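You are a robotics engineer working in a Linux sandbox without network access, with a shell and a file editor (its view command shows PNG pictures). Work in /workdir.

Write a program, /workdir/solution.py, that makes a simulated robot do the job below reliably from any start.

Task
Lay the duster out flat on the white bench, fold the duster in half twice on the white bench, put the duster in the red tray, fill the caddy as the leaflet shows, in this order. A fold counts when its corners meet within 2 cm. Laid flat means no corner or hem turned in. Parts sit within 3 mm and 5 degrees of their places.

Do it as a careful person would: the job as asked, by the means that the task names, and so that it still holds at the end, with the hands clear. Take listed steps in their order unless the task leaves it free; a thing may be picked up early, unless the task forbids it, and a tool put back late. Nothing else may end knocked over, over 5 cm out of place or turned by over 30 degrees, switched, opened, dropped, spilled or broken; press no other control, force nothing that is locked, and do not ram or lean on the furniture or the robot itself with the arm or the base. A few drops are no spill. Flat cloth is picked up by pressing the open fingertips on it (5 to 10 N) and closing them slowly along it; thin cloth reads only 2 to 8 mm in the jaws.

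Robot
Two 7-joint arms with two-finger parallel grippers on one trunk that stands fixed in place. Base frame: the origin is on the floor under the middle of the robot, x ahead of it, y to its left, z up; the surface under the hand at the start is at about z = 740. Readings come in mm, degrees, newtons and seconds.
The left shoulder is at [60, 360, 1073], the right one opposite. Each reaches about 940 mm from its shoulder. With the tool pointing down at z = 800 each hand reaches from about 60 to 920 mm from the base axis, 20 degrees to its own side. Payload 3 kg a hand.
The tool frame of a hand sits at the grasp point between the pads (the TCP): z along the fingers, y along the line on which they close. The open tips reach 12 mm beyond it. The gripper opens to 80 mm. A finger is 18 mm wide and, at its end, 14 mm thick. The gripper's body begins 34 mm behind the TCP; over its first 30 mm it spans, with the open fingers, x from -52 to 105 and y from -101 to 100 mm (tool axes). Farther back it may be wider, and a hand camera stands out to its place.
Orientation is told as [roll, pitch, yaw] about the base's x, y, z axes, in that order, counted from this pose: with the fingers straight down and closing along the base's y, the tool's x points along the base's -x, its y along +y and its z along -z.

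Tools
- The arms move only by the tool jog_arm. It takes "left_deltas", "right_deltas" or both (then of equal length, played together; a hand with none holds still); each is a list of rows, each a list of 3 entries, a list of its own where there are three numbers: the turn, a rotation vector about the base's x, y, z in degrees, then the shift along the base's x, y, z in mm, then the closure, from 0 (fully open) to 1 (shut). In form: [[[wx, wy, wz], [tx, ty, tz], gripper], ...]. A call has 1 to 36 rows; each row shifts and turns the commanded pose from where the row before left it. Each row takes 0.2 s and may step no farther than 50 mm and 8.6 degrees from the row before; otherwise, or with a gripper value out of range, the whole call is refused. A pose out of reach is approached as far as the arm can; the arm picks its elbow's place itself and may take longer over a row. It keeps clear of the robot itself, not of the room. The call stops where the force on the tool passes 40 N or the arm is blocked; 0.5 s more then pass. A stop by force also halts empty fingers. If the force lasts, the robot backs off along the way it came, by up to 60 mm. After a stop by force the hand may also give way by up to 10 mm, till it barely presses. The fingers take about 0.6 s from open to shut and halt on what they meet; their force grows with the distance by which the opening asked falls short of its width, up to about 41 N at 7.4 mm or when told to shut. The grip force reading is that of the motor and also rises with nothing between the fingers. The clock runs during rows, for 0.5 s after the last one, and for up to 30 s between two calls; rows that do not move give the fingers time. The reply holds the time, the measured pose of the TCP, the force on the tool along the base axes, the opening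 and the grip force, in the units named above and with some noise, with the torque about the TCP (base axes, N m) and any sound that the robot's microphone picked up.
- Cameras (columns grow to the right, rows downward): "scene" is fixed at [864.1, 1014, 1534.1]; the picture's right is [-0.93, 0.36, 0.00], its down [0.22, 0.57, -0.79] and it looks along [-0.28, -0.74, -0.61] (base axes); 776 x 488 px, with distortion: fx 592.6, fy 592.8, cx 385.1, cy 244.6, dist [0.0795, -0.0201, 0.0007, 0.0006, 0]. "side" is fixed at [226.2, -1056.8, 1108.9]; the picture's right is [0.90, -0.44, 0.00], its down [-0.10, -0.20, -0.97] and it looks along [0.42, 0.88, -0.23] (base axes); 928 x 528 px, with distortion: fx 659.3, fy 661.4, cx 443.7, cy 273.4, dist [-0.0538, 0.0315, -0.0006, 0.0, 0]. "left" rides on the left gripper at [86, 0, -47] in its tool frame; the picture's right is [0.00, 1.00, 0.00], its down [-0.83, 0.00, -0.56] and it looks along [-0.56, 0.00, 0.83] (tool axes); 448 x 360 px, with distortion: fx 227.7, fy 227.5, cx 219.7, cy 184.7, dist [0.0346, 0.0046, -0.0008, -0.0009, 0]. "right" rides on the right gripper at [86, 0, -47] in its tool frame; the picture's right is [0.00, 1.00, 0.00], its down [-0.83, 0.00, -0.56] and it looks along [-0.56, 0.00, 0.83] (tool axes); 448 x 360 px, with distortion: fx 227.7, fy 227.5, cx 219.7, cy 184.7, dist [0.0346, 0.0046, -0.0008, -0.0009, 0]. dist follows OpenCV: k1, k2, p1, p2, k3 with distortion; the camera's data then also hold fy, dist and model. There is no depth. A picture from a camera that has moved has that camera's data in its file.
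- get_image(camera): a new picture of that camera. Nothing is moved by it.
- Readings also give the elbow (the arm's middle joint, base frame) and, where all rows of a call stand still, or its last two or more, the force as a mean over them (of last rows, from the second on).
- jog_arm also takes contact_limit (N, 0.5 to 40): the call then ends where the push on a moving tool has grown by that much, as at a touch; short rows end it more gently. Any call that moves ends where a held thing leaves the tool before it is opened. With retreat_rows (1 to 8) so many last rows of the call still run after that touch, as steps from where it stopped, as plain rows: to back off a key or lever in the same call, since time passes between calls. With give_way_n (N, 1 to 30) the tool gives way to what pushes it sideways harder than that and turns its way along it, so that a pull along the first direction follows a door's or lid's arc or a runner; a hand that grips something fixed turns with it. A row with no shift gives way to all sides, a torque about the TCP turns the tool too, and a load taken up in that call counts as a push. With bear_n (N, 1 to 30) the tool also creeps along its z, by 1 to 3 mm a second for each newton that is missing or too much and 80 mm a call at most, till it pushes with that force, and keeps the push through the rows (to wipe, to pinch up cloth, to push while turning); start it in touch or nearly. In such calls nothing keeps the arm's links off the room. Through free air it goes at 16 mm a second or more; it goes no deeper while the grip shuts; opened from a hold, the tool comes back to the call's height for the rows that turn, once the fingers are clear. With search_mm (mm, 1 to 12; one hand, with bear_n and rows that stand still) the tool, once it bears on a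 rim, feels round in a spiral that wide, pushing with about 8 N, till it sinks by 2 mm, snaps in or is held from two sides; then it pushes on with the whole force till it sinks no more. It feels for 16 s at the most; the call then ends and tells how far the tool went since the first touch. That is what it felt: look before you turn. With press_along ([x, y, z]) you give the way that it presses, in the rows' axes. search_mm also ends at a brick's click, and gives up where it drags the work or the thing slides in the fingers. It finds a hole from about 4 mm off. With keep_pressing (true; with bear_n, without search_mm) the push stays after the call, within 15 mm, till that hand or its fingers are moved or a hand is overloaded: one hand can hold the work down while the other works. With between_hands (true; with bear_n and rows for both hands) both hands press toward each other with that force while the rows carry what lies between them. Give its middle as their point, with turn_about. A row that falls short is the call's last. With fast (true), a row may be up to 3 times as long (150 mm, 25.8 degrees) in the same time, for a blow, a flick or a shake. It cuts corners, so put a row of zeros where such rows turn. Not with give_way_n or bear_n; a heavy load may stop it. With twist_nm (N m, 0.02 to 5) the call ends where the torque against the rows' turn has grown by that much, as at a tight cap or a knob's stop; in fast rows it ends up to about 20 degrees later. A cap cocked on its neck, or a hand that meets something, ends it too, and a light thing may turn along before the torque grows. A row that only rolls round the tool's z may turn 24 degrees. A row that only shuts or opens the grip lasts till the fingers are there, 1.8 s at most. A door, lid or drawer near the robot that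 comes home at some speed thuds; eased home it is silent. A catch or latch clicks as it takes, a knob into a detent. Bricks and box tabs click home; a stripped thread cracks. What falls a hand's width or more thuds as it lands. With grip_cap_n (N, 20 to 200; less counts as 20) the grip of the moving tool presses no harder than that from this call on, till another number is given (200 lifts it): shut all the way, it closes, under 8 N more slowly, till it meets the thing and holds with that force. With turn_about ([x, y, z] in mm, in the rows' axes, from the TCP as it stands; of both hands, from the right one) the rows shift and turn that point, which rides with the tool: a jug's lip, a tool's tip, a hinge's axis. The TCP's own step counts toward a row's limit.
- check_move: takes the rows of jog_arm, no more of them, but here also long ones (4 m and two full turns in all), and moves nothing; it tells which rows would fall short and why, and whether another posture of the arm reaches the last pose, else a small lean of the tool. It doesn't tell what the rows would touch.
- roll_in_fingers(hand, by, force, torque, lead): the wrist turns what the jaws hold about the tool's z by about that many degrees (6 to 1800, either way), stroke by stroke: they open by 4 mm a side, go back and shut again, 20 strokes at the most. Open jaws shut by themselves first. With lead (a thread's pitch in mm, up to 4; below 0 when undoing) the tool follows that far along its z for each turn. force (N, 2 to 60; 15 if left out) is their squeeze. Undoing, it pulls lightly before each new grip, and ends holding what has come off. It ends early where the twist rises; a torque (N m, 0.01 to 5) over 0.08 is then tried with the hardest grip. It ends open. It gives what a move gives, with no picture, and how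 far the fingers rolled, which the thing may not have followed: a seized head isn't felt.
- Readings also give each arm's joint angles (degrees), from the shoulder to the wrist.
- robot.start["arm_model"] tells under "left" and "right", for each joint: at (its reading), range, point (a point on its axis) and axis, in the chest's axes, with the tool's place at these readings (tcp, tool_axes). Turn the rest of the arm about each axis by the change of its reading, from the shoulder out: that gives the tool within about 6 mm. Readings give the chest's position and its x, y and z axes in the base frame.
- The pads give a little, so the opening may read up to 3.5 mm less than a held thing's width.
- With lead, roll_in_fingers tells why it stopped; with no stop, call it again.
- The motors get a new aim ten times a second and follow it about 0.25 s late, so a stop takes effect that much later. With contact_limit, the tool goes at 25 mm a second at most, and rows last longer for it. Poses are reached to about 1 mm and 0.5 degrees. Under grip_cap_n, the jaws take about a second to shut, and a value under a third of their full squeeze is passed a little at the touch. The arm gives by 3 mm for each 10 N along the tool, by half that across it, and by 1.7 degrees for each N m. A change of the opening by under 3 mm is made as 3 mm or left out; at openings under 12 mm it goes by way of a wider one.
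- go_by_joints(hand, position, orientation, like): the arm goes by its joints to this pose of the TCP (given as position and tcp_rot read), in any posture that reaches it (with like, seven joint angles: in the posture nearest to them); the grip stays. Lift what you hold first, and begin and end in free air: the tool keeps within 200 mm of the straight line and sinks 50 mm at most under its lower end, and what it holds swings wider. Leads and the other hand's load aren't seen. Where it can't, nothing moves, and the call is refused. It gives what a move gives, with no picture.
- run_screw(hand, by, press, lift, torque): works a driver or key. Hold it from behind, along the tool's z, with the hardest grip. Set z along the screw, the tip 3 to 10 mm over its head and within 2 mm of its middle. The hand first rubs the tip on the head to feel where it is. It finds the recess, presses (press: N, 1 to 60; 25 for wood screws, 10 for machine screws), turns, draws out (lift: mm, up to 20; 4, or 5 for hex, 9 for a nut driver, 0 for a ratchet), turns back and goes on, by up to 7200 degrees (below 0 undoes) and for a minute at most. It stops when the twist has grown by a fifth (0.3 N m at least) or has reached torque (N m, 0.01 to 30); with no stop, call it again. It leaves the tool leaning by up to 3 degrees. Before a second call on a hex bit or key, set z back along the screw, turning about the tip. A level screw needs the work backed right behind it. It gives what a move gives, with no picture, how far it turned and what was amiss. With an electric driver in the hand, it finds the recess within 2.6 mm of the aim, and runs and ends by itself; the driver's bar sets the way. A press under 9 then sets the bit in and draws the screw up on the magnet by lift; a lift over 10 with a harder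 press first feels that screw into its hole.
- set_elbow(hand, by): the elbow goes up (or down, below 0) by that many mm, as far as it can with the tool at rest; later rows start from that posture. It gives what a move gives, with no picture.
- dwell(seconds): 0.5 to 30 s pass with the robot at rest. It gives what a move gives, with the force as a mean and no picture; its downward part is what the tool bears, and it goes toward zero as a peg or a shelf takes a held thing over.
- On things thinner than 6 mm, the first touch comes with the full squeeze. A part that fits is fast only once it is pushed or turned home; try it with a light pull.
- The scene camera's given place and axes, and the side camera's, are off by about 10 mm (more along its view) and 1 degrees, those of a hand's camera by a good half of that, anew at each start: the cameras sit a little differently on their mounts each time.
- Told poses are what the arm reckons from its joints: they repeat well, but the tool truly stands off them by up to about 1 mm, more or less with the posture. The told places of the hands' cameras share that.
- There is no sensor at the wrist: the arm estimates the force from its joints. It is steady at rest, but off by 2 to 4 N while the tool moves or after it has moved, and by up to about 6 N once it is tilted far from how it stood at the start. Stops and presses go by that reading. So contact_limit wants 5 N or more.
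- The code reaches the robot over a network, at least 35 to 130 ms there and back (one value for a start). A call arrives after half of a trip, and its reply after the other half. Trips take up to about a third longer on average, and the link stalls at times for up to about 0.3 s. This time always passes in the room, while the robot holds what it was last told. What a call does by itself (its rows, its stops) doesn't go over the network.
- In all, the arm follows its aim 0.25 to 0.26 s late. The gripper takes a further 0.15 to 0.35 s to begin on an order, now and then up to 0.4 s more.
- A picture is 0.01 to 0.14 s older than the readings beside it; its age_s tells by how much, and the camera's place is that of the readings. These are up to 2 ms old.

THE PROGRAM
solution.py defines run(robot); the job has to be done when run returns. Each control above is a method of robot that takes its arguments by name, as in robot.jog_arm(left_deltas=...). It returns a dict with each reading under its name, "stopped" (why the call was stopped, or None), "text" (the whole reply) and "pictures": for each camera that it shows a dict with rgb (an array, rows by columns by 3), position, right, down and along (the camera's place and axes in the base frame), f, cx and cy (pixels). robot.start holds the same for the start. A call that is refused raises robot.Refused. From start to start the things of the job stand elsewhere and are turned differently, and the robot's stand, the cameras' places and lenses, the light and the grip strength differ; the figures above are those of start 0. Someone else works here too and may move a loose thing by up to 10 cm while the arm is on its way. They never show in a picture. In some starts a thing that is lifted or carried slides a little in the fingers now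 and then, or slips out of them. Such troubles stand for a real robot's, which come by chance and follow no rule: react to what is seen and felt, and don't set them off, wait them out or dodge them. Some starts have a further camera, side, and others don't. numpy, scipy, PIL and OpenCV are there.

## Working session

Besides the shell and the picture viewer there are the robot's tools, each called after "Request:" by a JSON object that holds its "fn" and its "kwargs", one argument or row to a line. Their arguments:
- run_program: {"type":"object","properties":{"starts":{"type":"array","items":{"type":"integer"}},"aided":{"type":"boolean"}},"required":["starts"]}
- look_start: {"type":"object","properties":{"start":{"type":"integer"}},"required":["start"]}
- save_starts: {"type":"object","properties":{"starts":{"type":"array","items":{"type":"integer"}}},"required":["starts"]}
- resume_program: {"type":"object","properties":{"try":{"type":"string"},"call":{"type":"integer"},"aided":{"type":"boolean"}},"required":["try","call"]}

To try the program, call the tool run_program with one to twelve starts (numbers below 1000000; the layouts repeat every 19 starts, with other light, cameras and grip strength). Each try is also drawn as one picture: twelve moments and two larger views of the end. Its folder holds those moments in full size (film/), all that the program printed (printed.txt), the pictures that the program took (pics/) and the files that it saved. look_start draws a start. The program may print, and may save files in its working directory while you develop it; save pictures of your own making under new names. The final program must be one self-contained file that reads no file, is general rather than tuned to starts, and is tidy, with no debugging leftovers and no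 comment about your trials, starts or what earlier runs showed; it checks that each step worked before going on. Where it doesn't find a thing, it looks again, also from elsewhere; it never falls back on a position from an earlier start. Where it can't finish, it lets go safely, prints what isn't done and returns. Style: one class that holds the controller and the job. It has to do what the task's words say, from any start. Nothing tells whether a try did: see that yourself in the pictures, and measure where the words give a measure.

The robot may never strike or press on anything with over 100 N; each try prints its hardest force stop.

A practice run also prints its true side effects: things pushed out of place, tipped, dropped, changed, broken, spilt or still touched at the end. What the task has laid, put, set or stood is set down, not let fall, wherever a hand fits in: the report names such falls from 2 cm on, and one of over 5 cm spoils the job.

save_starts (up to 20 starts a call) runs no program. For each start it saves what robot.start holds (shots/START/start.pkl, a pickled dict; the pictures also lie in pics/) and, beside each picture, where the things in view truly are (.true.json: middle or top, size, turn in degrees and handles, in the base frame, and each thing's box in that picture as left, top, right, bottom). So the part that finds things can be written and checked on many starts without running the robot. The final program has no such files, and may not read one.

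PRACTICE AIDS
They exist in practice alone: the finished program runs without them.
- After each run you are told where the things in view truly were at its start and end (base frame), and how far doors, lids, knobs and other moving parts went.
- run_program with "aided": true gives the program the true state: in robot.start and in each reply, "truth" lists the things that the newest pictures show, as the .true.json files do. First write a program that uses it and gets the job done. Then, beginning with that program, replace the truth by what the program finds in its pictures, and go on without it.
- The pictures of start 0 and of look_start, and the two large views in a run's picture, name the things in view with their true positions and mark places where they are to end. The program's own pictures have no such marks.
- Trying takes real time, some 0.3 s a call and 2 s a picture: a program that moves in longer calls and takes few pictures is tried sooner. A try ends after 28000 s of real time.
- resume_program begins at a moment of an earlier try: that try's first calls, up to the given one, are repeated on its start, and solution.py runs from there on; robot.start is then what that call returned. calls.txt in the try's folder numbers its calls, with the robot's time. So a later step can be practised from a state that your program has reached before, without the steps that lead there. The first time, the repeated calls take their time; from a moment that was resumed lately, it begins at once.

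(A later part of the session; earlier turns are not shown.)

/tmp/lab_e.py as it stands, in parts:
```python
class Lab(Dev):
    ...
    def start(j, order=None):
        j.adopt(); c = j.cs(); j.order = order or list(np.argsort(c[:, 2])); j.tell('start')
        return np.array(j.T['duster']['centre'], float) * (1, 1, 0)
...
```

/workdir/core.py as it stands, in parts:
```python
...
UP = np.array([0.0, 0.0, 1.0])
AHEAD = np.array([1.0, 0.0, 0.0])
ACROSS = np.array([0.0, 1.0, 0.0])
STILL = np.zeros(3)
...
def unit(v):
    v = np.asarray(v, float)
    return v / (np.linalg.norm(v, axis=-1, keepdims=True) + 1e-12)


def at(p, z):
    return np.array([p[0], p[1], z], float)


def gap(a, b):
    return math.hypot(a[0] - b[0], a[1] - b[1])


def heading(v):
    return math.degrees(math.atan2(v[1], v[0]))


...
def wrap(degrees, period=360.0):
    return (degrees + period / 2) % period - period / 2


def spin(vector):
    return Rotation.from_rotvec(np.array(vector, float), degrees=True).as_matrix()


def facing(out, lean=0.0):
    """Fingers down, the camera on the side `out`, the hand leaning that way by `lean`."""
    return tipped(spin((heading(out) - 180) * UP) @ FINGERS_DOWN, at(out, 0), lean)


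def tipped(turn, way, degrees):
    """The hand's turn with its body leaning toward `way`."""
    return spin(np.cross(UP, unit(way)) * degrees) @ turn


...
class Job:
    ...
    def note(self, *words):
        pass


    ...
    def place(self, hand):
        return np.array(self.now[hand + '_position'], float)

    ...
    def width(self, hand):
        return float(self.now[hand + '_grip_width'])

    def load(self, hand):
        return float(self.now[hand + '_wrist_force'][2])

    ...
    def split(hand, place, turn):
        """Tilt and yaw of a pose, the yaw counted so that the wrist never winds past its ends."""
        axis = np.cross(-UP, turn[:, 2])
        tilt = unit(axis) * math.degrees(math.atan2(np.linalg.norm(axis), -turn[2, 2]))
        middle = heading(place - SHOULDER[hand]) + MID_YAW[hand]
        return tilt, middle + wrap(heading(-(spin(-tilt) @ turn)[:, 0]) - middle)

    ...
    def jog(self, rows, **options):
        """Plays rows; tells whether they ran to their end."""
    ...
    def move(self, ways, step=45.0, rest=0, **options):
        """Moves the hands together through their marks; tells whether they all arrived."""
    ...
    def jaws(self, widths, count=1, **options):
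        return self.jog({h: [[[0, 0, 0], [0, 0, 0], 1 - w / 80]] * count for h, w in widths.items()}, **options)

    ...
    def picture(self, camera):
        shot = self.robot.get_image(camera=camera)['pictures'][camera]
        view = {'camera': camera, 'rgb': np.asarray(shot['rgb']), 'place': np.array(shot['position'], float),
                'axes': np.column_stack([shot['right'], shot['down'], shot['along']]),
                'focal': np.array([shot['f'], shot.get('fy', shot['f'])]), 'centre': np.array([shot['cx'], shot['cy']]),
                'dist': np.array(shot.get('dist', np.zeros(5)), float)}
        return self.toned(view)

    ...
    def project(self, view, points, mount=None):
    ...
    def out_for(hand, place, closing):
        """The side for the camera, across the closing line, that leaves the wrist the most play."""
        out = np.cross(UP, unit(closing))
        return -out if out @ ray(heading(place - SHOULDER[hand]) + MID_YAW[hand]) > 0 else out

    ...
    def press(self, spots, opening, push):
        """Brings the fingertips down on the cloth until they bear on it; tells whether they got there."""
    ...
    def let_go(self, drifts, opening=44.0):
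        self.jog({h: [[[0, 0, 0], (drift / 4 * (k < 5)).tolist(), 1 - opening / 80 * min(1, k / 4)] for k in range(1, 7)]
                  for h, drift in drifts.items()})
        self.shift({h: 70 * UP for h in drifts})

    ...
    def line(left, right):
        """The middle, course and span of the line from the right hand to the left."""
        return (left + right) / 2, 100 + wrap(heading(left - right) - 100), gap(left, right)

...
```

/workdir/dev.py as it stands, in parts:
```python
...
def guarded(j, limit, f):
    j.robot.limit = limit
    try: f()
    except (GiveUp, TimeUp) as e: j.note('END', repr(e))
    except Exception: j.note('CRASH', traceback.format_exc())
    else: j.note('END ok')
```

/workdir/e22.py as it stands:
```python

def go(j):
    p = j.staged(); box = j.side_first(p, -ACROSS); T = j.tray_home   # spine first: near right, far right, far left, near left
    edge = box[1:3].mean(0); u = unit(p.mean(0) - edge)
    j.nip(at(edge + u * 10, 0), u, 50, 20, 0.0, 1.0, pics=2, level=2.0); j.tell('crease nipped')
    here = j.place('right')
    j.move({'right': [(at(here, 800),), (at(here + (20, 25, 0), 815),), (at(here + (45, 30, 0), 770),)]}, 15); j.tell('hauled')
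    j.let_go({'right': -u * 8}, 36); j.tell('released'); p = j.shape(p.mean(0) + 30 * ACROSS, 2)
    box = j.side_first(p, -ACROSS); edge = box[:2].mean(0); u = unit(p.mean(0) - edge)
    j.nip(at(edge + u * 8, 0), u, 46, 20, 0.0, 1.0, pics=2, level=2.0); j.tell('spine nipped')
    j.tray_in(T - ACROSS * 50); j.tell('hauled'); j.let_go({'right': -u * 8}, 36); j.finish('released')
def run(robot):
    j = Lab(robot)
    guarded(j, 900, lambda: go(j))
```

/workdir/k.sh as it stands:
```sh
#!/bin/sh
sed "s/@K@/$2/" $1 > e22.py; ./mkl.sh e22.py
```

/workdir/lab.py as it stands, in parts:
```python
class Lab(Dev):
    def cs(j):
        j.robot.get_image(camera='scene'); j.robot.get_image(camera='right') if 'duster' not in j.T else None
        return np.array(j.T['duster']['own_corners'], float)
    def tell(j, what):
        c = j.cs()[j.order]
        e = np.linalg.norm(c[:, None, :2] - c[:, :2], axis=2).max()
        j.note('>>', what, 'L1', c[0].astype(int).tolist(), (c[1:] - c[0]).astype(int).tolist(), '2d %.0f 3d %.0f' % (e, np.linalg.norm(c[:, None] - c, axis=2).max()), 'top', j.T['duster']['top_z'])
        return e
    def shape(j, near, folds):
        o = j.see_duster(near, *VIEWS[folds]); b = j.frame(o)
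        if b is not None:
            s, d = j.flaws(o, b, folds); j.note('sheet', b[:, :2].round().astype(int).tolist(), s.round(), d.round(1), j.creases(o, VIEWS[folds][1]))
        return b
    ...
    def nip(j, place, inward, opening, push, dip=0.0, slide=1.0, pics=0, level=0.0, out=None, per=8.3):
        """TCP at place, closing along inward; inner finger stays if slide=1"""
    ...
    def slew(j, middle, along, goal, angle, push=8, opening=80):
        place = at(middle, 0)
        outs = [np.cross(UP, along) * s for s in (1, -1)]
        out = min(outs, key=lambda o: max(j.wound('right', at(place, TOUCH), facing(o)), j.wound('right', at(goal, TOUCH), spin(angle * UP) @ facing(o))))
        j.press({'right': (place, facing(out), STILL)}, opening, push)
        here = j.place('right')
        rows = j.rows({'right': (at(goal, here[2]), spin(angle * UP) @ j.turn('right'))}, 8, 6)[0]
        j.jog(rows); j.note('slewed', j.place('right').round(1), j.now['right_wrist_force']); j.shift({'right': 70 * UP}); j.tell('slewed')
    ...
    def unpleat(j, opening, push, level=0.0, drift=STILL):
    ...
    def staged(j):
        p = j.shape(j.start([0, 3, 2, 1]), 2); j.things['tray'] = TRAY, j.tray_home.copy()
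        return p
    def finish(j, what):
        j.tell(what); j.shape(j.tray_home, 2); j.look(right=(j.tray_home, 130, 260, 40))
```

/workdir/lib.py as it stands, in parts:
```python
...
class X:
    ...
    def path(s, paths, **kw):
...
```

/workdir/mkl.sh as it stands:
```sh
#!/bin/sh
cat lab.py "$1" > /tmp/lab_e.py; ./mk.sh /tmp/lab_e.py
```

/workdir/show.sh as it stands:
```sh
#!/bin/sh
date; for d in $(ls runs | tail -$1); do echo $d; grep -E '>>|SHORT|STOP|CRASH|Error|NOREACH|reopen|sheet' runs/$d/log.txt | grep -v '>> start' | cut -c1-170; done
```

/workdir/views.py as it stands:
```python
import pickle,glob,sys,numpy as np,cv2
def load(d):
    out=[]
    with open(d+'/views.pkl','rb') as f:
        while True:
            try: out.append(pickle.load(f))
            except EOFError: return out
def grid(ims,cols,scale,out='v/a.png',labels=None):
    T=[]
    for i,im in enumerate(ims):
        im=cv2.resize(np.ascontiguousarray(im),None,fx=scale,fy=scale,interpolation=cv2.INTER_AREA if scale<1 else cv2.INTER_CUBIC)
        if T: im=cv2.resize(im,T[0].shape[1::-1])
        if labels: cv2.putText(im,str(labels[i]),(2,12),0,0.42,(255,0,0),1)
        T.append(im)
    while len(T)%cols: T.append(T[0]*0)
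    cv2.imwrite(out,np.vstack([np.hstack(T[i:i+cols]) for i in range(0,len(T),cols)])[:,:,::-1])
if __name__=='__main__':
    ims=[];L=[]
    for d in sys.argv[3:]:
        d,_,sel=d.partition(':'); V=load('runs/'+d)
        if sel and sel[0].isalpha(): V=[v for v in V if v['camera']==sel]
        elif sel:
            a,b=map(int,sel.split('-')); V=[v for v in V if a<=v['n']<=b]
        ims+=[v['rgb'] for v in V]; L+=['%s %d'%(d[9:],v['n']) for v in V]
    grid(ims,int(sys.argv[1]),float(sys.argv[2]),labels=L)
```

View /workdir/v/a.png

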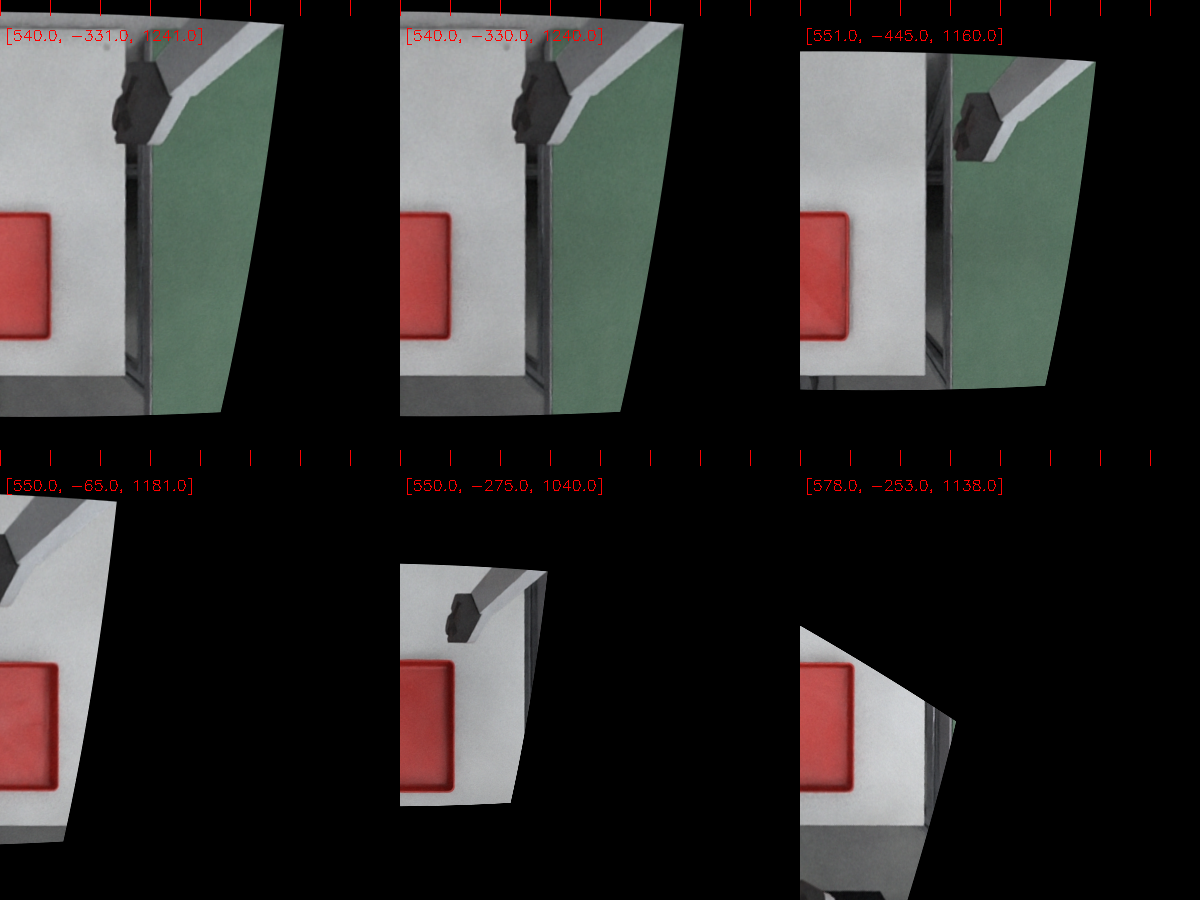

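```bash
cd /workdir && python3 - <<'E'
import pickle,numpy as np,cv2,sys
sys.path.insert(0,'.')
from core import *
j=Job.__new__(Job); j.mount={'scene':np.zeros(6),'side':np.zeros(6)}
ims=[]
for s,cam in ((9,'scene'),(9,'side'),(6,'side'),(14,'side'),(5,'scene'),(0,'scene')):
    S=pickle.load(open(f'shots/{s}/start.pkl','rb')); shot=S['pictures'][cam]
    v={'camera': cam, 'rgb': np.asarray(shot['rgb']), 'place': np.array(shot['position'], float),
                'axes': np.column_stack([shot['right'], shot['down'], shot['along']]),
                'focal': np.array([shot['f'], shot.get('fy', shot['f'])]), 'centre': np.array([shot['cx'], shot['cy']]),
                'dist': np.array(shot.get('dist', np.zeros(5)), float)}
    x,y=np.meshgrid(np.arange(700,-200,-2.5),np.arange(700,-700,-2.5),indexing='ij')
    px=j.project(v,np.stack([x,y,0*x+740],-1)).astype(np.float32)
    im=cv2.remap(v['rgb'][...,::-1].copy(),px,None,cv2.INTER_LINEAR); im=np.clip(im*1.3,0,255).astype(np.uint8)
    for xx in range(600,-200,-100):
        cv2.line(im,(0,int((700-xx)/2.5)),(560,int((700-xx)/2.5)),(0,0,160),1) if xx in (100,200) else None; cv2.putText(im,str(xx),(2,int((700-xx)/2.5)),0,0.4,(0,0,255),1)
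    cv2.putText(im,f'{s} {cam}',(200,20),0,0.6,(0,0,255),1)
    ims.append(im)
cv2.imwrite('v/a.png',np.vstack([np.hstack(ims[:3]),np.hstack(ims[3:])]))
print(S['arm_model']['right'])
E
```

```text
{'at': [26.92, -2.67, 7.98, 129.05, 0.47, 53.6, 34.74], 'range': [[-164.0, 164.0], [-99.0, 99.0], [-164.0, 164.0], [6.0, 174.0], [-164.0, 164.0], [-33.0, 179.0], [-209.0, 119.0]], 'point': [[60.0, -360.0, 0.0], [60.0, -360.0, 0.0], [46.9, -366.7, 315.7], [114.4, -319.5, 319.5], [408.7, -115.5, 158.0], [408.7, -115.5, 158.0], [481.1, -65.5, 51.0]], 'axis': [[0.0, 0.0, 1.0], [-0.4528, 0.8916, 0.0], [-0.0416, -0.0211, 0.9989], [-0.5721, 0.8202, -0.0065], [0.6623, 0.4573, -0.5935], [-0.5681, 0.8229, 0.0001], [-0.0001, 0.0, -1.0]], 'slides': [False, False, False, False, False, False, False], 'tcp': [481.1, -65.5, -49.0], 'tool_axes': [[-1.0, 0.002, 0.0001], [0.002, 1.0, 0.0], [-0.0001, 0.0, -1.0]]}
```

View /workdir/v/a.png

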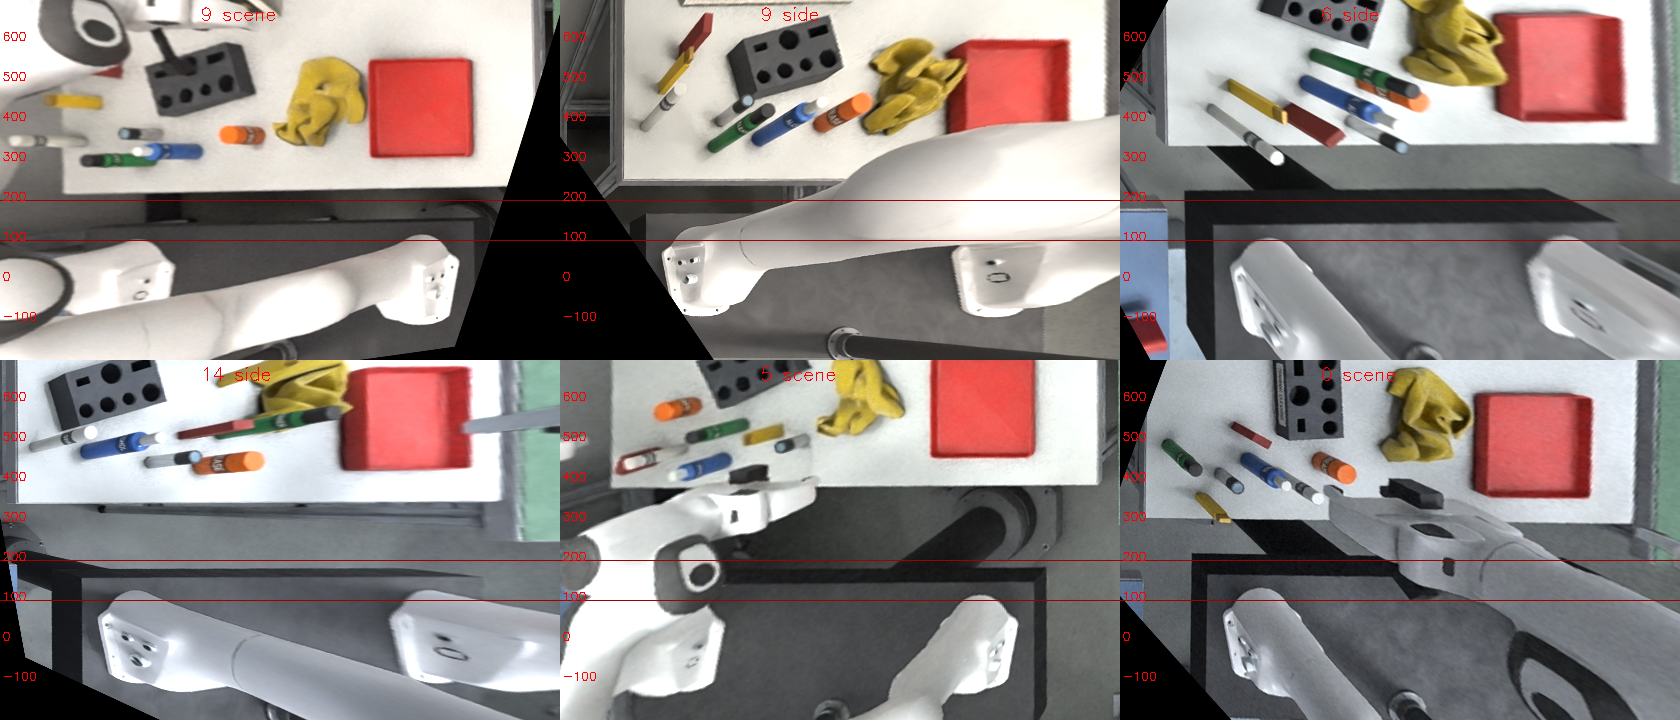

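```bash
cd /workdir
cat >> lab.py <<'E'
    def straddle(j, corner, outward, depth=26, opening=80, push=10, lean=0.0, out=None, per=9.0, pics=True):
        place = at(corner, 0) - outward * depth
        out = j.out_for('right', place, np.cross(UP, outward)) if out is None else out
        turn = tipped(facing(out), outward, lean)
        j.press({'right': (place, turn, STILL)}, opening, push)
        if pics: j.picture('right')
        n = round(opening / per)
        j.jog({'right': [[[0, 0, 0], [0, 0, 0], min(1.0, 1 - opening / 80 * (1 - k / n))] for k in range(1, n + 4)]})
        if j.width('right') > 14: j.jaws({'right': 0})
        j.move({'right': (j.place('right') + 20 * UP, None, 1.0)}, rest=1)
        if pics: j.picture('right')
        j.note('>> straddled', depth, opening, push, lean, 'w', j.width('right'))
E
cat > st.tpl <<'E'

def go(j):
    p = j.staged(); T = j.tray_home
    j.slew(p.mean(0), ACROSS, np.array([610., -25, 0]), -90); p = j.shape(np.array([610., -25, 0]), 2)
    way = unit([-1, -1, 0]); corner = p[np.argmax(p @ way)]; outward = unit(corner - p.mean(0))
    j.straddle(corner, outward); j.tell('nipped')
    here = j.place('right'); end = T + way * 92
    turn = spin(wrap(heading(way) - heading(outward)) * UP) @ j.turn('right')
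    j.move({'right': [(at(here - outward * 30, 870),), (at(here - outward * 120, 990),)]}, 25, rest=2); j.tell('hanging')
    j.move({'right': [(at(T - way * 70, 1010), turn)]}, 25, rest=2)
    j.move({'right': [(at(T - way * 65, 960),), (at(T + way * 10, 890),), (at(T + way * 65, 825),), (at(end, 765),)]}, 20); j.tell('laid')
    j.let_go({'right': STILL}, 44); j.finish('released')
def run(robot):
    j = Lab(robot)
    guarded(j, 900, lambda: go(j))
E
./k.sh st.tpl 0
```

```text
(no output)
```

Request:
{"fn": "resume_program", "kwargs": {
  "try": "035_start71",
  "call": 201,
  "aided": true
}}

```text
start 71: the program ran to its end; ended at 421 s after 38 calls; force stops 1, the hardest at 40 N; side effects: none; picture: runs/042_start71/film.png
truly, at the start (base frame, mm): duster middle [607.0, -3.0, 762.0], its own corners [[516.0, 66.0, 750.0], [580.0, -25.0, 741.0], [570.0, -127.0, 741.0], [670.0, 80.0, 741.0]], 26% lying open; white bench top [698.0, 50.0, 740.0], turned -90.0 degrees; red tray top [548.0, -275.0, 744.0], turned -90.0 degrees; cleaning caddy middle [620.0, 453.0, 757.0], turned 106.0 degrees; alcohol bottle middle [478.0, 473.0, 792.0], turned 65.0 degrees; swab tube middle [490.0, 606.0, 791.0], turned 148.0 degrees; contact cleaner can middle [523.0, 144.0, 794.0], turned -116.0 degrees; inspection loupe middle [450.0, 317.0, 769.0], turned 26.0 degrees; abrasive block middle [518.0, 225.0, 772.0], turned 93.0 degrees; grease pot middle [440.0, 192.0, 770.0], turned -119.0 degrees; terminal brush middle [653.0, 139.0, 781.0], turned -38.0 degrees; leaflet middle [835.0, 369.0, 873.0], turned -92.0 degrees; red tray middle [548.0, -275.0, 752.0], turned -90.0 degrees
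truly, at the end (base frame, mm): duster middle [548.0, -296.0, 760.0], its own corners [[617.0, -217.0, 745.0], [608.0, -224.0, 760.0], [634.0, -224.0, 745.0], [607.0, -216.0, 746.0]], 19% lying open; white bench top [698.0, 50.0, 740.0], turned -90.0 degrees; red tray top [547.0, -275.0, 744.0], turned -91.0 degrees; cleaning caddy middle [620.0, 453.0, 757.0], turned 106.0 degrees; alcohol bottle middle [478.0, 473.0, 792.0], turned 65.0 degrees; swab tube middle [490.0, 606.0, 791.0], turned 148.0 degrees; contact cleaner can middle [523.0, 144.0, 794.0], turned -116.0 degrees; inspection loupe middle [450.0, 317.0, 769.0], turned 26.0 degrees; abrasive block middle [518.0, 225.0, 772.0], turned 93.0 degrees; grease pot middle [440.0, 192.0, 770.0], turned -119.0 degrees; terminal brush middle [653.0, 139.0, 781.0], turned -38.0 degrees; red tray middle [547.0, -275.0, 752.0], turned -91.0 degrees
```

```bash
cd /workdir && ./show.sh 1; grep '>> start' runs/$(ls runs | tail -1)/log.txt; python3 views.py 4 0.9 $(ls runs | tail -1)
```

```text
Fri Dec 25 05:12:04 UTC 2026
042_start71
[  6 367.1|  25] sheet [[464, 31], [467, -142], [633, -134], [633, 31]] [9. 1. 1. 4.] [ 5.1  2.1  3.4 12.5] 189
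[ 12 382.0|  76] >> slewed L1 [687, 56, 741] [[-6, 3, 1], [9, 2, 8], [-15, -3, 17]] 2d 25 3d 26 top 765.0
[ 15 386.6|  85] sheet [[523, 56], [532, -110], [698, -109], [697, 60]] [2. 1. 4. 9.] [ 2.4  2.7 11.9  5. ] 309
[ 21 395.7| 113] STOP stopped in row 2 (right hand): the force on the tool passed its limit at 40 N (the reading [550. -91. 752.] [0.0, 0.1, -0.7]
[ 24 399.4| 141] >> straddled 26 80 10 0.0 w 4.4
[ 25 399.4| 148] >> nipped L1 [684, 54, 741] [[-5, 2, 1], [10, 1, 8], [-17, -4, 16]] 2d 27 3d 29 top 794.0
[ 27 402.8| 175] >> hanging L1 [677, 33, 800] [[-1, 9, 17], [29, 12, 23], [14, 26, 47]] 2d 31 3d 56 top 1012.0
[ 30 410.2| 226] >> laid L1 [618, -217, 745] [[-11, 1, 1], [16, -7, 0], [-10, -7, 14]] 2d 28 3d 30 top 800.0
[ 33 414.1| 247] >> released L1 [617, -217, 745] [[-10, 1, 1], [17, -7, 0], [-9, -7, 15]] 2d 28 3d 30 top 796.0
[ 36 417.8| 255] sheet [[470, -245], [468, -343], [602, -379], [639, -222]] [-68. -26.  -4.   6.] [ 9.4 13.4 12.2  8.3] 954
[  3 364.9|  19] >> start L1 [468, 24, 741] [[-3, -6, 1], [-2, 9, 8], [3, -16, 17]] 2d 25 3d 27 top 765.0
```

View /workdir/v/a.png

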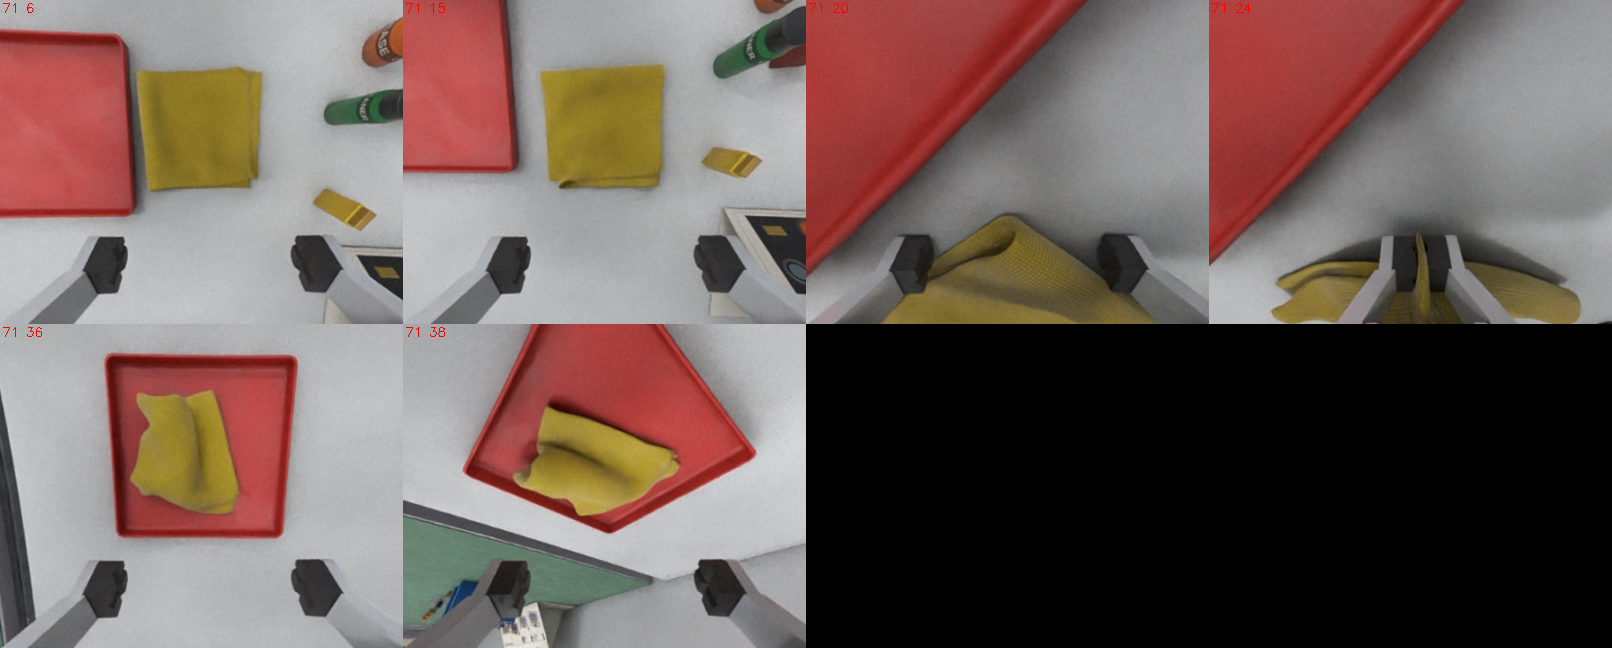

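```bash
cd /workdir && cat >> lab.py <<'E'
    def own(j, p):
        """closed corner, unit vector along spine (to open side), unit vector along crease (to ends)"""
        c = j.cs()[j.order]; k = np.argmax(np.linalg.norm(p[:, :2] - c[:, :2].mean(0), axis=1))
        return p[k], unit(p[k - 1] - p[k]), unit(p[(k + 1) % 4] - p[k]), c
    def offs(j, p, what):
        _, s, e, c = j.own(p)
        j.note('>> OFF', what, '(to ends, to open side)', ((c[1:] - c[0]) @ np.column_stack([e, s])).round().astype(int).tolist())
    def present(j, near, what, goal):
        p = j.shape(near, 2); closed, s, e, _ = j.own(p)
        way = {'closed': -(s + e), 'open': s + e, 'spine': -e, 'crease': -s, 'ends': e}[what]
        angle = wrap(180 - heading(way))
        if abs(angle) > 8 or gap(p.mean(0), goal) > 15:
            j.slew(p.mean(0), s, goal, angle); p = j.shape(goal, 2)
        j.offs(p, 'before ' + what)
        return p
    def lug(j, by, high=828, end=768, turn=None):
        here = j.place('right')
        j.move({'right': [(at(here + by * 0.1, high),), (at(here + by * 0.6, high),), (at(here + by * 0.88, end + 24), turn), (at(here + by, end),)]}, 20); j.tell('hauled')
E
cat > st.tpl <<'E'

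def go(j):
    p = j.staged(); G = np.array([640., -38, 0]); near = p.mean(0)
    for kind in ('diag', 'straddle', 'diag2', 'open'):
        p = j.present(near, 'open' if kind == 'open' else 'closed', G)
        corner = p[np.argmin(p[:, 0])]; outward = unit(corner - p.mean(0))
        if kind == 'diag': j.nip(corner - outward * 20, -outward, 50, 12, 0.0, 1.0, pics=1, level=2.0)
        if kind == 'diag2': j.nip(corner - outward * 22, -outward, 76, 14, 0.0, 1.0, pics=1, level=2.0)
        if kind == 'straddle': j.straddle(corner, outward, 18, 66, 8)
        if kind == 'open': j.straddle(corner, outward, 24, 76, 8)
        j.tell('nipped'); j.lug(-110 * AHEAD)
        if kind.startswith('diag'): j.let_go({'right': outward * 8}, 36)
        else: j.unpleat(70, 4)
        near = G - 95 * AHEAD; p = j.shape(near, 2); j.offs(p, 'after ' + kind)
def run(robot):
    j = Lab(robot)
    guarded(j, 900, lambda: go(j))
E
./k.sh st.tpl 0
```

```text
(no output)
```

Request:
{"fn": "resume_program", "kwargs": {
  "try": "035_start71",
  "call": 201,
  "aided": true
}}

```text
start 71: the program ran to its end; ended at 569 s after 149 calls; force stops 3, the hardest at 40 N; side effects: none; picture: runs/043_start71/film.png
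truly, at the start (base frame, mm): duster middle [607.0, -3.0, 762.0], its own corners [[516.0, 66.0, 750.0], [580.0, -25.0, 741.0], [570.0, -127.0, 741.0], [670.0, 80.0, 741.0]], 26% lying open; white bench top [698.0, 50.0, 740.0], turned -90.0 degrees; red tray top [548.0, -275.0, 744.0], turned -90.0 degrees; cleaning caddy middle [620.0, 453.0, 757.0], turned 106.0 degrees; alcohol bottle middle [478.0, 473.0, 792.0], turned 65.0 degrees; swab tube middle [490.0, 606.0, 791.0], turned 148.0 degrees; contact cleaner can middle [523.0, 144.0, 794.0], turned -116.0 degrees; inspection loupe middle [450.0, 317.0, 769.0], turned 26.0 degrees; abrasive block middle [518.0, 225.0, 772.0], turned 93.0 degrees; grease pot middle [440.0, 192.0, 770.0], turned -119.0 degrees; terminal brush middle [653.0, 139.0, 781.0], turned -38.0 degrees; leaflet middle [835.0, 369.0, 873.0], turned -92.0 degrees; red tray middle [548.0, -275.0, 752.0], turned -90.0 degrees
truly, at the end (base frame, mm): duster middle [522.0, -41.0, 748.0], its own corners [[416.0, -43.0, 742.0], [421.0, -55.0, 759.0], [414.0, -35.0, 755.0], [422.0, -47.0, 743.0]], 24% lying open; white bench top [698.0, 50.0, 740.0], turned -90.0 degrees; red tray top [547.0, -275.0, 744.0], turned -91.0 degrees; cleaning caddy middle [620.0, 453.0, 757.0], turned 106.0 degrees; alcohol bottle middle [478.0, 473.0, 792.0], turned 65.0 degrees; swab tube middle [490.0, 606.0, 791.0], turned 148.0 degrees; contact cleaner can middle [523.0, 144.0, 794.0], turned -116.0 degrees; inspection loupe middle [450.0, 317.0, 769.0], turned 26.0 degrees; abrasive block middle [518.0, 225.0, 772.0], turned 93.0 degrees; grease pot middle [440.0, 192.0, 770.0], turned -119.0 degrees; terminal brush middle [653.0, 139.0, 781.0],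 turned -38.0 degrees; red tray middle [547.0, -275.0, 752.0], turned -91.0 degrees
```

```bash
cd /workdir && ./show.sh 1; python3 views.py 6 0.62 $(ls runs | tail -1)
```

```text
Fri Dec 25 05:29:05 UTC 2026
043_start71
[  6 367.1|  23] sheet [[464, 31], [467, -142], [633, -134], [633, 31]] [9. 1. 1. 4.] [ 5.2  2.1  3.4 12.5] 226
[  9 369.1|  29] sheet [[464, 31], [467, -143], [633, -134], [633, 32]] [9. 2. 1. 4.] [ 4.9  2.4  3.3 13. ] 177
[ 16 383.3|  90] >> slewed L1 [751, -34, 741] [[-3, 6, 1], [7, -6, 9], [-13, 7, 17]] 2d 24 3d 25 top 764.0
[ 19 386.9|  98] sheet [[637, 82], [523, -41], [642, -158], [761, -38]] [3. 1. 4. 8.] [ 2.2  2.7 12.7  5.5] 15
[ 20 386.9| 104] >> OFF before closed (to ends, to open side) [[-6, 2], [9, 0], [-14, -4]]
[ 30 401.1| 165] >> nipped 50 12 0.0 1.0 w 3.6
[ 31 401.1| 171] >> nipped L1 [751, -33, 741] [[-3, 6, 1], [4, -6, 9], [-14, 8, 17]] 2d 23 3d 24 top 773.0
[ 33 404.1| 196] >> hauled L1 [646, -19, 741] [[-3, 5, 1], [2, -6, 9], [-18, 7, 17]] 2d 24 3d 26 top 773.0
[ 38 411.5| 218] sheet [[520, 86], [420, -41], [543, -147], [651, -22]] [-4. -2.  1.  5.] [3.2 2.9 8.4 6.4] 0
[ 39 411.5| 224] >> OFF after diag (to ends, to open side) [[-6, 2], [5, -3], [-17, -5]]
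[ 42 413.6| 229] sheet [[520, 85], [420, -41], [543, -147], [652, -22]] [-3. -2.  1.  5.] [3.4 3.  7.5 6.8] 0
[ 49 426.9| 280] >> slewed L1 [752, -35, 741] [[-3, 6, 1], [1, -6, 9], [-17, 8, 17]] 2d 23 3d 25 top 766.0
[ 52 432.7| 290] sheet [[636, 80], [524, -37], [638, -153], [757, -38]] [-2. -1.  1.  4.] [3.5 3.3 7.8 6.7] 5
[ 53 432.7| 296] >> OFF before closed (to ends, to open side) [[-6, 2], [5, -4], [-18, -6]]
[ 59 441.9| 319] STOP stopped in row 1 (right hand): the force on the tool passed its limit at 40 N (the reading [543. -36. 753.] [-0.8, -0.4, 0.5]
[ 62 444.9| 339] >> straddled 18 66 8 0.0 w 3.4
[ 63 444.9| 345] >> nipped L1 [745, -35, 741] [[-3, 5, 1], [1, -7, 9], [-17, 8, 16]] 2d 23 3d 25 top 787.0
[ 65 448.1| 368] >> hauled L1 [639, -35, 741] [[-3, 5, 1], [0, -9, 8], [-19, 7, 17]] 2d 25 3d 26 top 783.0
[ 70 454.7| 396] reopen at [432.4 -36.4 753.8] 3.9
[ 75 466.0| 441] sheet [[521, 79], [411, -34], [519, -148], [645, -42]] [-8. -9.  0.  8.] [2.5 3.5 3.2 9.1] 0
[ 76 466.0| 447] >> OFF after straddle (to ends, to open side) [[-5, 2], [7, -6], [-18, -8]]
[ 79 468.1| 452] sheet [[521, 78], [411, -34], [519, -148], [646, -42]] [-8. -8.  0.  8.] [2.1 3.3 3.  9.1] 16
[ 86 481.6| 497] >> slewed L1 [753, -34, 741] [[-2, 4, 1], [0, -10, 8], [-19, 6, 18]] 2d 25 3d 27 top 766.0
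[ 89 487.5| 505] sheet [[636, 79], [523, -36], [635, -148], [760, -41]] [-3. -6. -1.  7.] [3.6 2.7 2.6 9.1] 0
[ 90 487.5| 510] >> OFF before closed (to ends, to open side) [[-4, 1], [7, -7], [-18, -9]]
[100 502.2| 563] >> nipped 76 14 0.0 1.0 w 3.9
[101 502.2| 570] >> nipped L1 [757, -36, 741] [[-2, 4, 2], [-4, -10, 8], [-21, 6, 18]] 2d 23 3d 28 top 789.0
[103 505.5| 596] >> hauled L1 [652, -32, 741] [[-3, 4, 2], [-8, -11, 8], [-24, 4, 19]] 2d 24 3d 31 top 789.0
[108 512.9| 618] sheet [[532, 84], [421, -34], [528, -150], [652, -35]] [-2. -8.  3.  4.] [ 3.4 14.7  5.   5.1] 180
[109 512.9| 623] >> OFF after diag2 (to ends, to open side) [[-4, 2], [3, -13], [-19, -13]]
[112 515.0| 628] sheet [[532, 84], [421, -34], [528, -150], [652, -35]] [-3. -8.  4.  4.] [ 2.8 14.4  6.2  6. ] 16
[121 534.3| 706] >> slewed L1 [521, -51, 741] [[2, -2, 3], [6, 14, 8], [24, 2, 18]] 2d 24 3d 30 top 769.0
[124 538.2| 714] sheet [[519, -48], [649, -156], [752, -31], [640, 75]] [  4.  -2. -10.   8.] [ 8.3  2.2 12.6  4.1] 0
[125 538.2| 720] >> OFF before open (to ends, to open side) [[-3, 0], [5, -15], [-16, -17]]
[132 549.5| 749] STOP stopped in row 3 (right hand): the force on the tool passed its limit at 40 N (the reading [543. -46. 752.] [-1.7, -1.2, 0.3]
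[135 553.1| 773] >> straddled 24 76 8 0.0 w 4.4
[136 553.1| 779] >> nipped L1 [527, -46, 761] [[7, -2, 1], [6, 1, 5], [18, -1, 25]] 2d 18 3d 31 top 798.0
[138 556.2| 802] >> hauled L1 [418, -46, 757] [[7, -2, 1], [5, 1, 5], [17, -1, 25]] 2d 17 3d 30 top 794.0
[143 562.8| 835] reopen at [432.5 -45.8 752.7] 3.5
[144 564.0| 841] STOP stopped in row 1 (right hand): the force on the tool passed its limit at 40 N (the reading [432. -46. 753.] [-0.9, 0.3, -1.6]
[148 568.4| 854] sheet [[519, 72], [422, -41], [532, -157], [639, -34]] [-16.  -5.  -3.  -5.] [ 8.2  6.6  6.8 16.7] 357
[149 568.4| 860] >> OFF after open (to ends, to open side) [[-7, -1], [7, -5], [-12, 6]]
```

View /workdir/v/a.png

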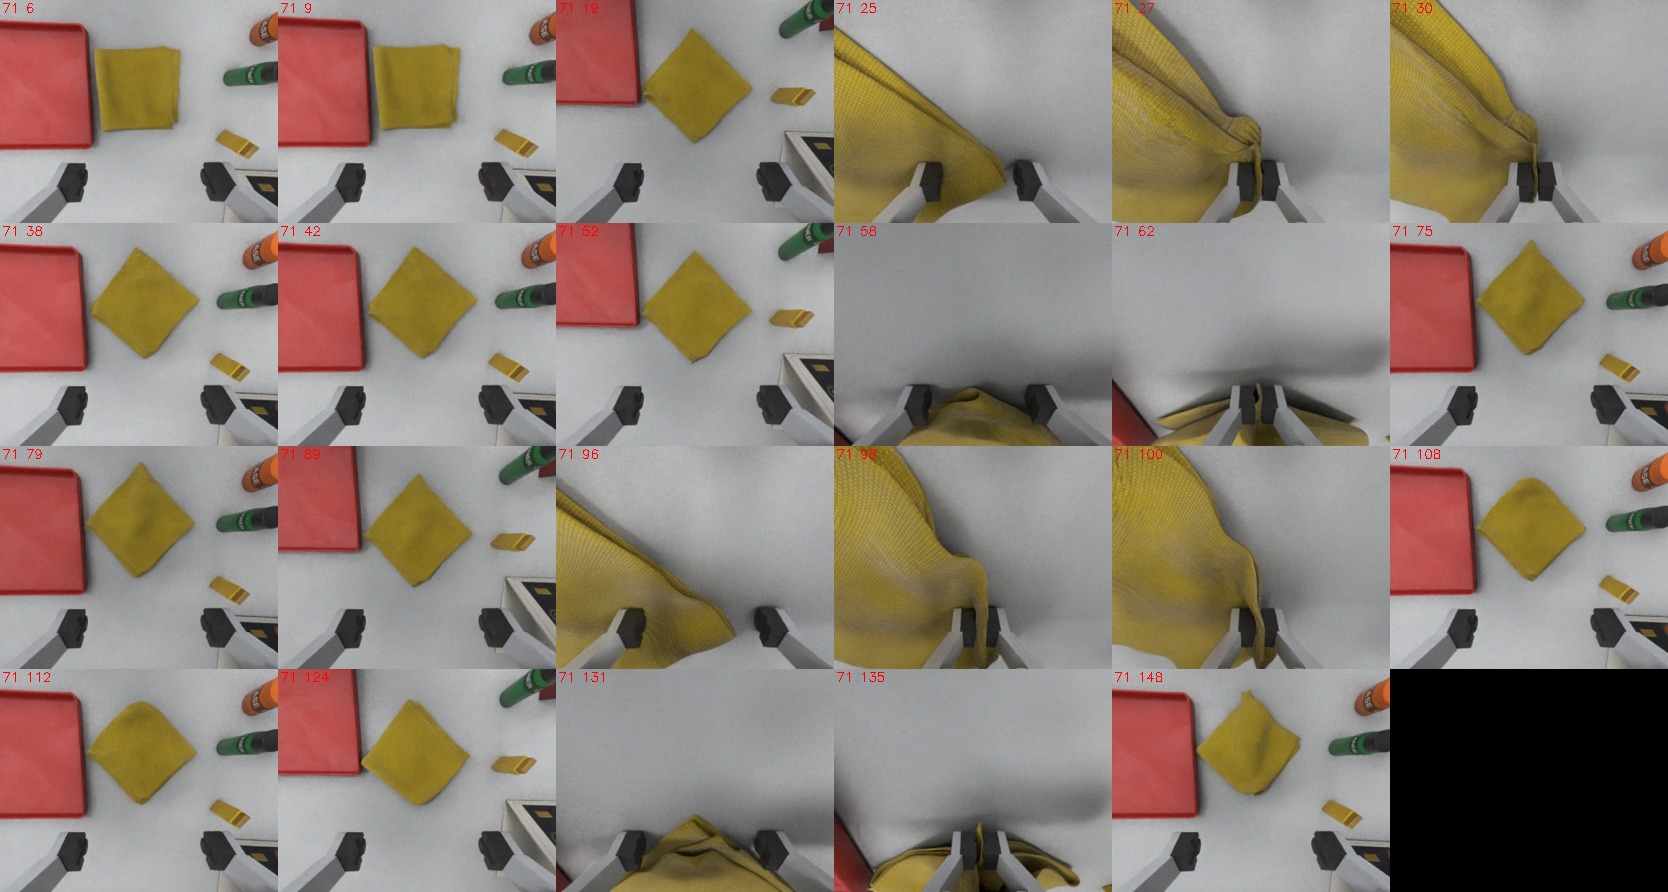

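```bash
cd /workdir
for d in runs/023_* runs/025_*; do awk -v d=$d '/fold2 /{f=1; a=$0; sub(/.*fold2/,"",a)} f&&/FOLDING/{t=$0; sub(/.*tilt /,"",t); sub(/ .*/,"",t)} f&&/pinched/{w=$0; sub(/.*right.: /,"",w); sub(/}.*/,"",w)} /TRUE/{if(f){x=$0; sub(/.*TRUE/,"",x); sub(/top.*/,"",x); p=last; print substr(d,6), a, "tilt",t,"w",w, "|", p, "|", x; f=0; w="-"} last=$0; sub(/.*TRUE/,"",last); sub(/top.*/,"",last)}' $d/log.txt; done > /tmp/f2.txt; python3 - <<'E'
import numpy as np
for l in open('/tmp/f2.txt'):
    a,b,c=l.split('|'); b,c=np.array(eval(b)),np.array(eval(c))
    k=np.argsort(-b[:,1]); l_,r=k[:2],k[2:]; o=list(l_[np.argsort(b[l_,2])])+list(r[np.argsort(-b[r,2])])
    b,c=b[o],c[o]
    print(a.ljust(48),'before L2',(b[1]-b[0])[:2],'top-bot at held',(b[2]-b[3])[:2],'after',(c[1:]-c[0]).tolist(), 'e %.0f'%np.linalg.norm(c[:,None,:2]-c[:,:2],axis=2).max())
E
```

```text
023_start57  7 tilt 0.0 w 1.8                    before L2 [-5 -6] top-bot at held [-22  21] after [[-5, -6, 4], [14, -3, 2], [-28, -193, 0]] e 195
023_start57  7 tilt 0.0 w 2.3                    before L2 [45 -2] top-bot at held [-44   2] after [[44, -7, 3], [-36, -4, 2], [-31, -101, 15]] e 120
023_start58  11 tilt 0.0 w 6.7                   before L2 [-13   2] top-bot at held [-10   5] after [[-12, 5, 6], [-11, 11, 9], [-2, 8, 7]] e 16
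023_start59  11 tilt 15.0 w 7.9                  before L2 [ 6 -9] top-bot at held [8 4] after [[6, -8, 6], [11, 0, 14], [4, -6, 24]] e 11
023_start59  11 tilt 0.0 w 3.8                   before L2 [-39  -2] top-bot at held [-37   1] after [[-37, -1, -2], [-45, 15, -10], [-61, -21, 12]] e 65
023_start60  7 tilt 15.0 w 2.5                   before L2 [  4 -10] top-bot at held [3 1] after [[4, -10, 2], [29, 4, 10], [31, -128, 6]] e 132
023_start61  7 tilt 0.0 w 2.9                    before L2 [-4  0] top-bot at held [19 19] after [[-2, 4, 6], [-23, -15, -5], [-24, -2, 25]] e 28
023_start62  7 tilt 15.0 w 3.1                   before L2 [16  0] top-bot at held [-24   3] after [[16, 0, 2], [-17, 10, -1], [-9, -5, 3]] e 34
023_start63  11 tilt 0.0 w 2.7                   before L2 [-9  1] top-bot at held [ 8 10] after [[-11, -1, 7], [15, 19, 7], [25, -75, 23]] e 95
023_start63  7 tilt 0.0 w 2.7                    before L2 [ 5 24] top-bot at held [11  4] after [[5, 20, 6], [46, -180, -2], [-21, 22, 10]] e 213
023_start64  11 tilt 0.0 w 2.8                   before L2 [ -6 -20] top-bot at held [  0 -10] after [[-10, -19, 3], [-5, 4, 4], [54, -82, 20]] e 104
023_start64  7 tilt 15.0 w 3.0                   before L2 [-19  -2] top-bot at held [ 17 -19] after [[-20, -2, 3], [-32, -7, 4], [-54, -30, 14]] e 62
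023_start65  11 tilt 15.0 w 4.2                  before L2 [18 -2] top-bot at held [14  2] after [[18, -1, 3], [20, 11, 9], [64, -80, 4]] e 102
023_start65  7 tilt 0.0 w 2.1                    before L2 [ 25 -11] top-bot at held [-4  7] after [[26, -12, 12], [43, -3, 4], [-24, -208, 0]] e 216
023_start65  11 tilt 15.0 w 5.2                  before L2 [56 -2] top-bot at held [50 16] after [[58, 1, 3], [51, -8, 5], [2, -18, 38]] e 59
023_start67  11 tilt 0.0 w 4.4                   before L2 [10 -4] top-bot at held [10  1] after [[3, -2, 10], [6, 9, 8], [7, 3, 17]] e 11
023_start67  11 tilt 15.0 w 8.9                  before L2 [11 -6] top-bot at held [0 7] after [[17, -1, 3], [22, -4, 1], [8, -8, 19]] e 22
023_start68  7 tilt 0.0 w 2.4                    before L2 [  4 -13] top-bot at held [-1  2] after [[3, -13, 6], [-24, -17, 7], [-6, -189, 11]] e 189
025_start69  12 dip 2.0 tilt 0.0 w 7.0           before L2 [-4  4] top-bot at held [-17  13] after [[-6, 3, 2], [-2, 12, 7], [9, 13, 7]] e 18
025_start70  12 dip 2.0 tilt 15.0 w 3.0          before L2 [-5 -4] top-bot at held [ 1 -1] after [[-5, -5, 4], [-7, -337, 2], [3, -337, 1]] e 337
025_start70  15 dip 2.0 tilt 15.0 w 4.6          before L2 [-5 -5] top-bot at held [-10   0] after [[-5, -6, 5], [-1, 5, 4], [4, -15, 8]] e 21
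025_start70  16 dip 0.0 tilt 15.0 w 7.6          before L2 [-5 -2] top-bot at held [0 4] after [[-5, -2, 0], [-2, -5, 14], [-2, -20, 27]] e 20
025_start71  16 dip 0.0 tilt 15.0 w 2.6          before L2 [-1 -6] top-bot at held [-3 -4] after [[-1, -7, 6], [25, -338, 7], [27, -332, 0]] e 339
025_start71  19 dip 0.0 tilt 15.0 w 2.6          before L2 [-1 -7] top-bot at held [-2 -6] after [[-1, -8, 6], [30, -339, 6], [28, -328, 0]] e 340
025_start71  22 dip 0.0 tilt 15.0 w 3.4          before L2 [-1 -8] top-bot at held [  2 -11] after [[-1, -9, 6], [33, -341, 0], [26, -329, 0]] e 343
025_start71  25 dip 0.0 tilt 15.0 w 3.6          before L2 [-1 -9] top-bot at held [-7 12] after [[-1, -10, 6], [27, -316, 0], [37, -330, 2]] e 332
025_start71  16 dip 0.0 tilt 0.0 w 7.0           before L2 [3 3] top-bot at held [-3  6] after [[2, 5, 1], [1, 13, 4], [57, -41, 32]] e 78
025_start72  12 dip 2.0 tilt 0.0 w 7.6           before L2 [15 -2] top-bot at held [-17   9] after [[14, 3, -1], [4, 11, 14], [22, 9, 21]] e 24
025_start73  12 dip 0.0 tilt 0.0 w 5.1           before L2 [15  9] top-bot at held [1 8] after [[15, 9, 2], [8, 16, 4], [9, 10, 10]] e 18
025_start74  16 dip 2.0 tilt 15.0 w 6.2          before L2 [  2 -19] top-bot at held [-20   3] after [[3, -19, 2], [-13, 0, 18], [25, -26, 30]] e 46
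025_start75  12 dip 0.0 tilt 15.0 w 2.4          before L2 [ -4 -26] top-bot at held [16 17] after [[-4, -25, 19], [6, -325, 8], [-16, -346, 2]] e 346
025_start75  12 dip 0.0 tilt 15.0 w 5.4          before L2 [ 7 -8] top-bot at held [-3  9] after [[9, -6, 3], [6, 3, 1], [4, 2, 10]] e 11
025_start76  16 dip 2.0 tilt 0.0 w 6.5           before L2 [6 0] top-bot at held [6 4] after [[6, 1, 2], [9, 10, 6], [4, 3, 12]] e 13
025_start77  16 dip 0.0 tilt 0.0 w 2.9           before L2 [ 4 17] top-bot at held [ -2 -12] after [[6, 15, 8], [31, -322, 0], [29, -312, 5]] e 338
025_start77  19 dip 0.0 tilt 0.0 w 2.9           before L2 [ 6 15] top-bot at held [-2 10] after [[5, 13, 9], [31, -314, 5], [31, -321, 0]] e 335
025_start77  22 dip 0.0 tilt 0.0 w 2.9           before L2 [ 5 13] top-bot at held [0 7] after [[5, 12, 9], [32, -313, 5], [33, -321, 0]] e 334
025_start77  25 dip 0.0 tilt 0.0 w 2.9           before L2 [ 5 12] top-bot at held [-1  8] after [[5, 13, 9], [34, -311, 5], [35, -319, 0]] e 333
025_start78  16 dip 0.0 tilt 15.0 w 6.8          before L2 [-2  2] top-bot at held [-7  7] after [[-2, 1, 2], [1, 5, 10], [6, -2, 12]] e 9
025_start79  12 dip 0.0 tilt 0.0 w 6.9           before L2 [ 2 -7] top-bot at held [6 8] after [[4, -5, 8], [6, 5, 15], [-72, -77, 16]] e 113
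025_start80  12 dip 2.0 tilt 15.0 w 3.8          before L2 [-11  -6] top-bot at held [ 5 -2] after [[-11, -6, 9], [60, -51, 2], [4, -29, 4]] e 84
025_start80  12 dip 0.0 tilt 0.0 w 7.3           before L2 [6 5] top-bot at held [-3  6] after [[5, 4, 1], [3, 19, 11], [4, 12, 19]] e 19
```

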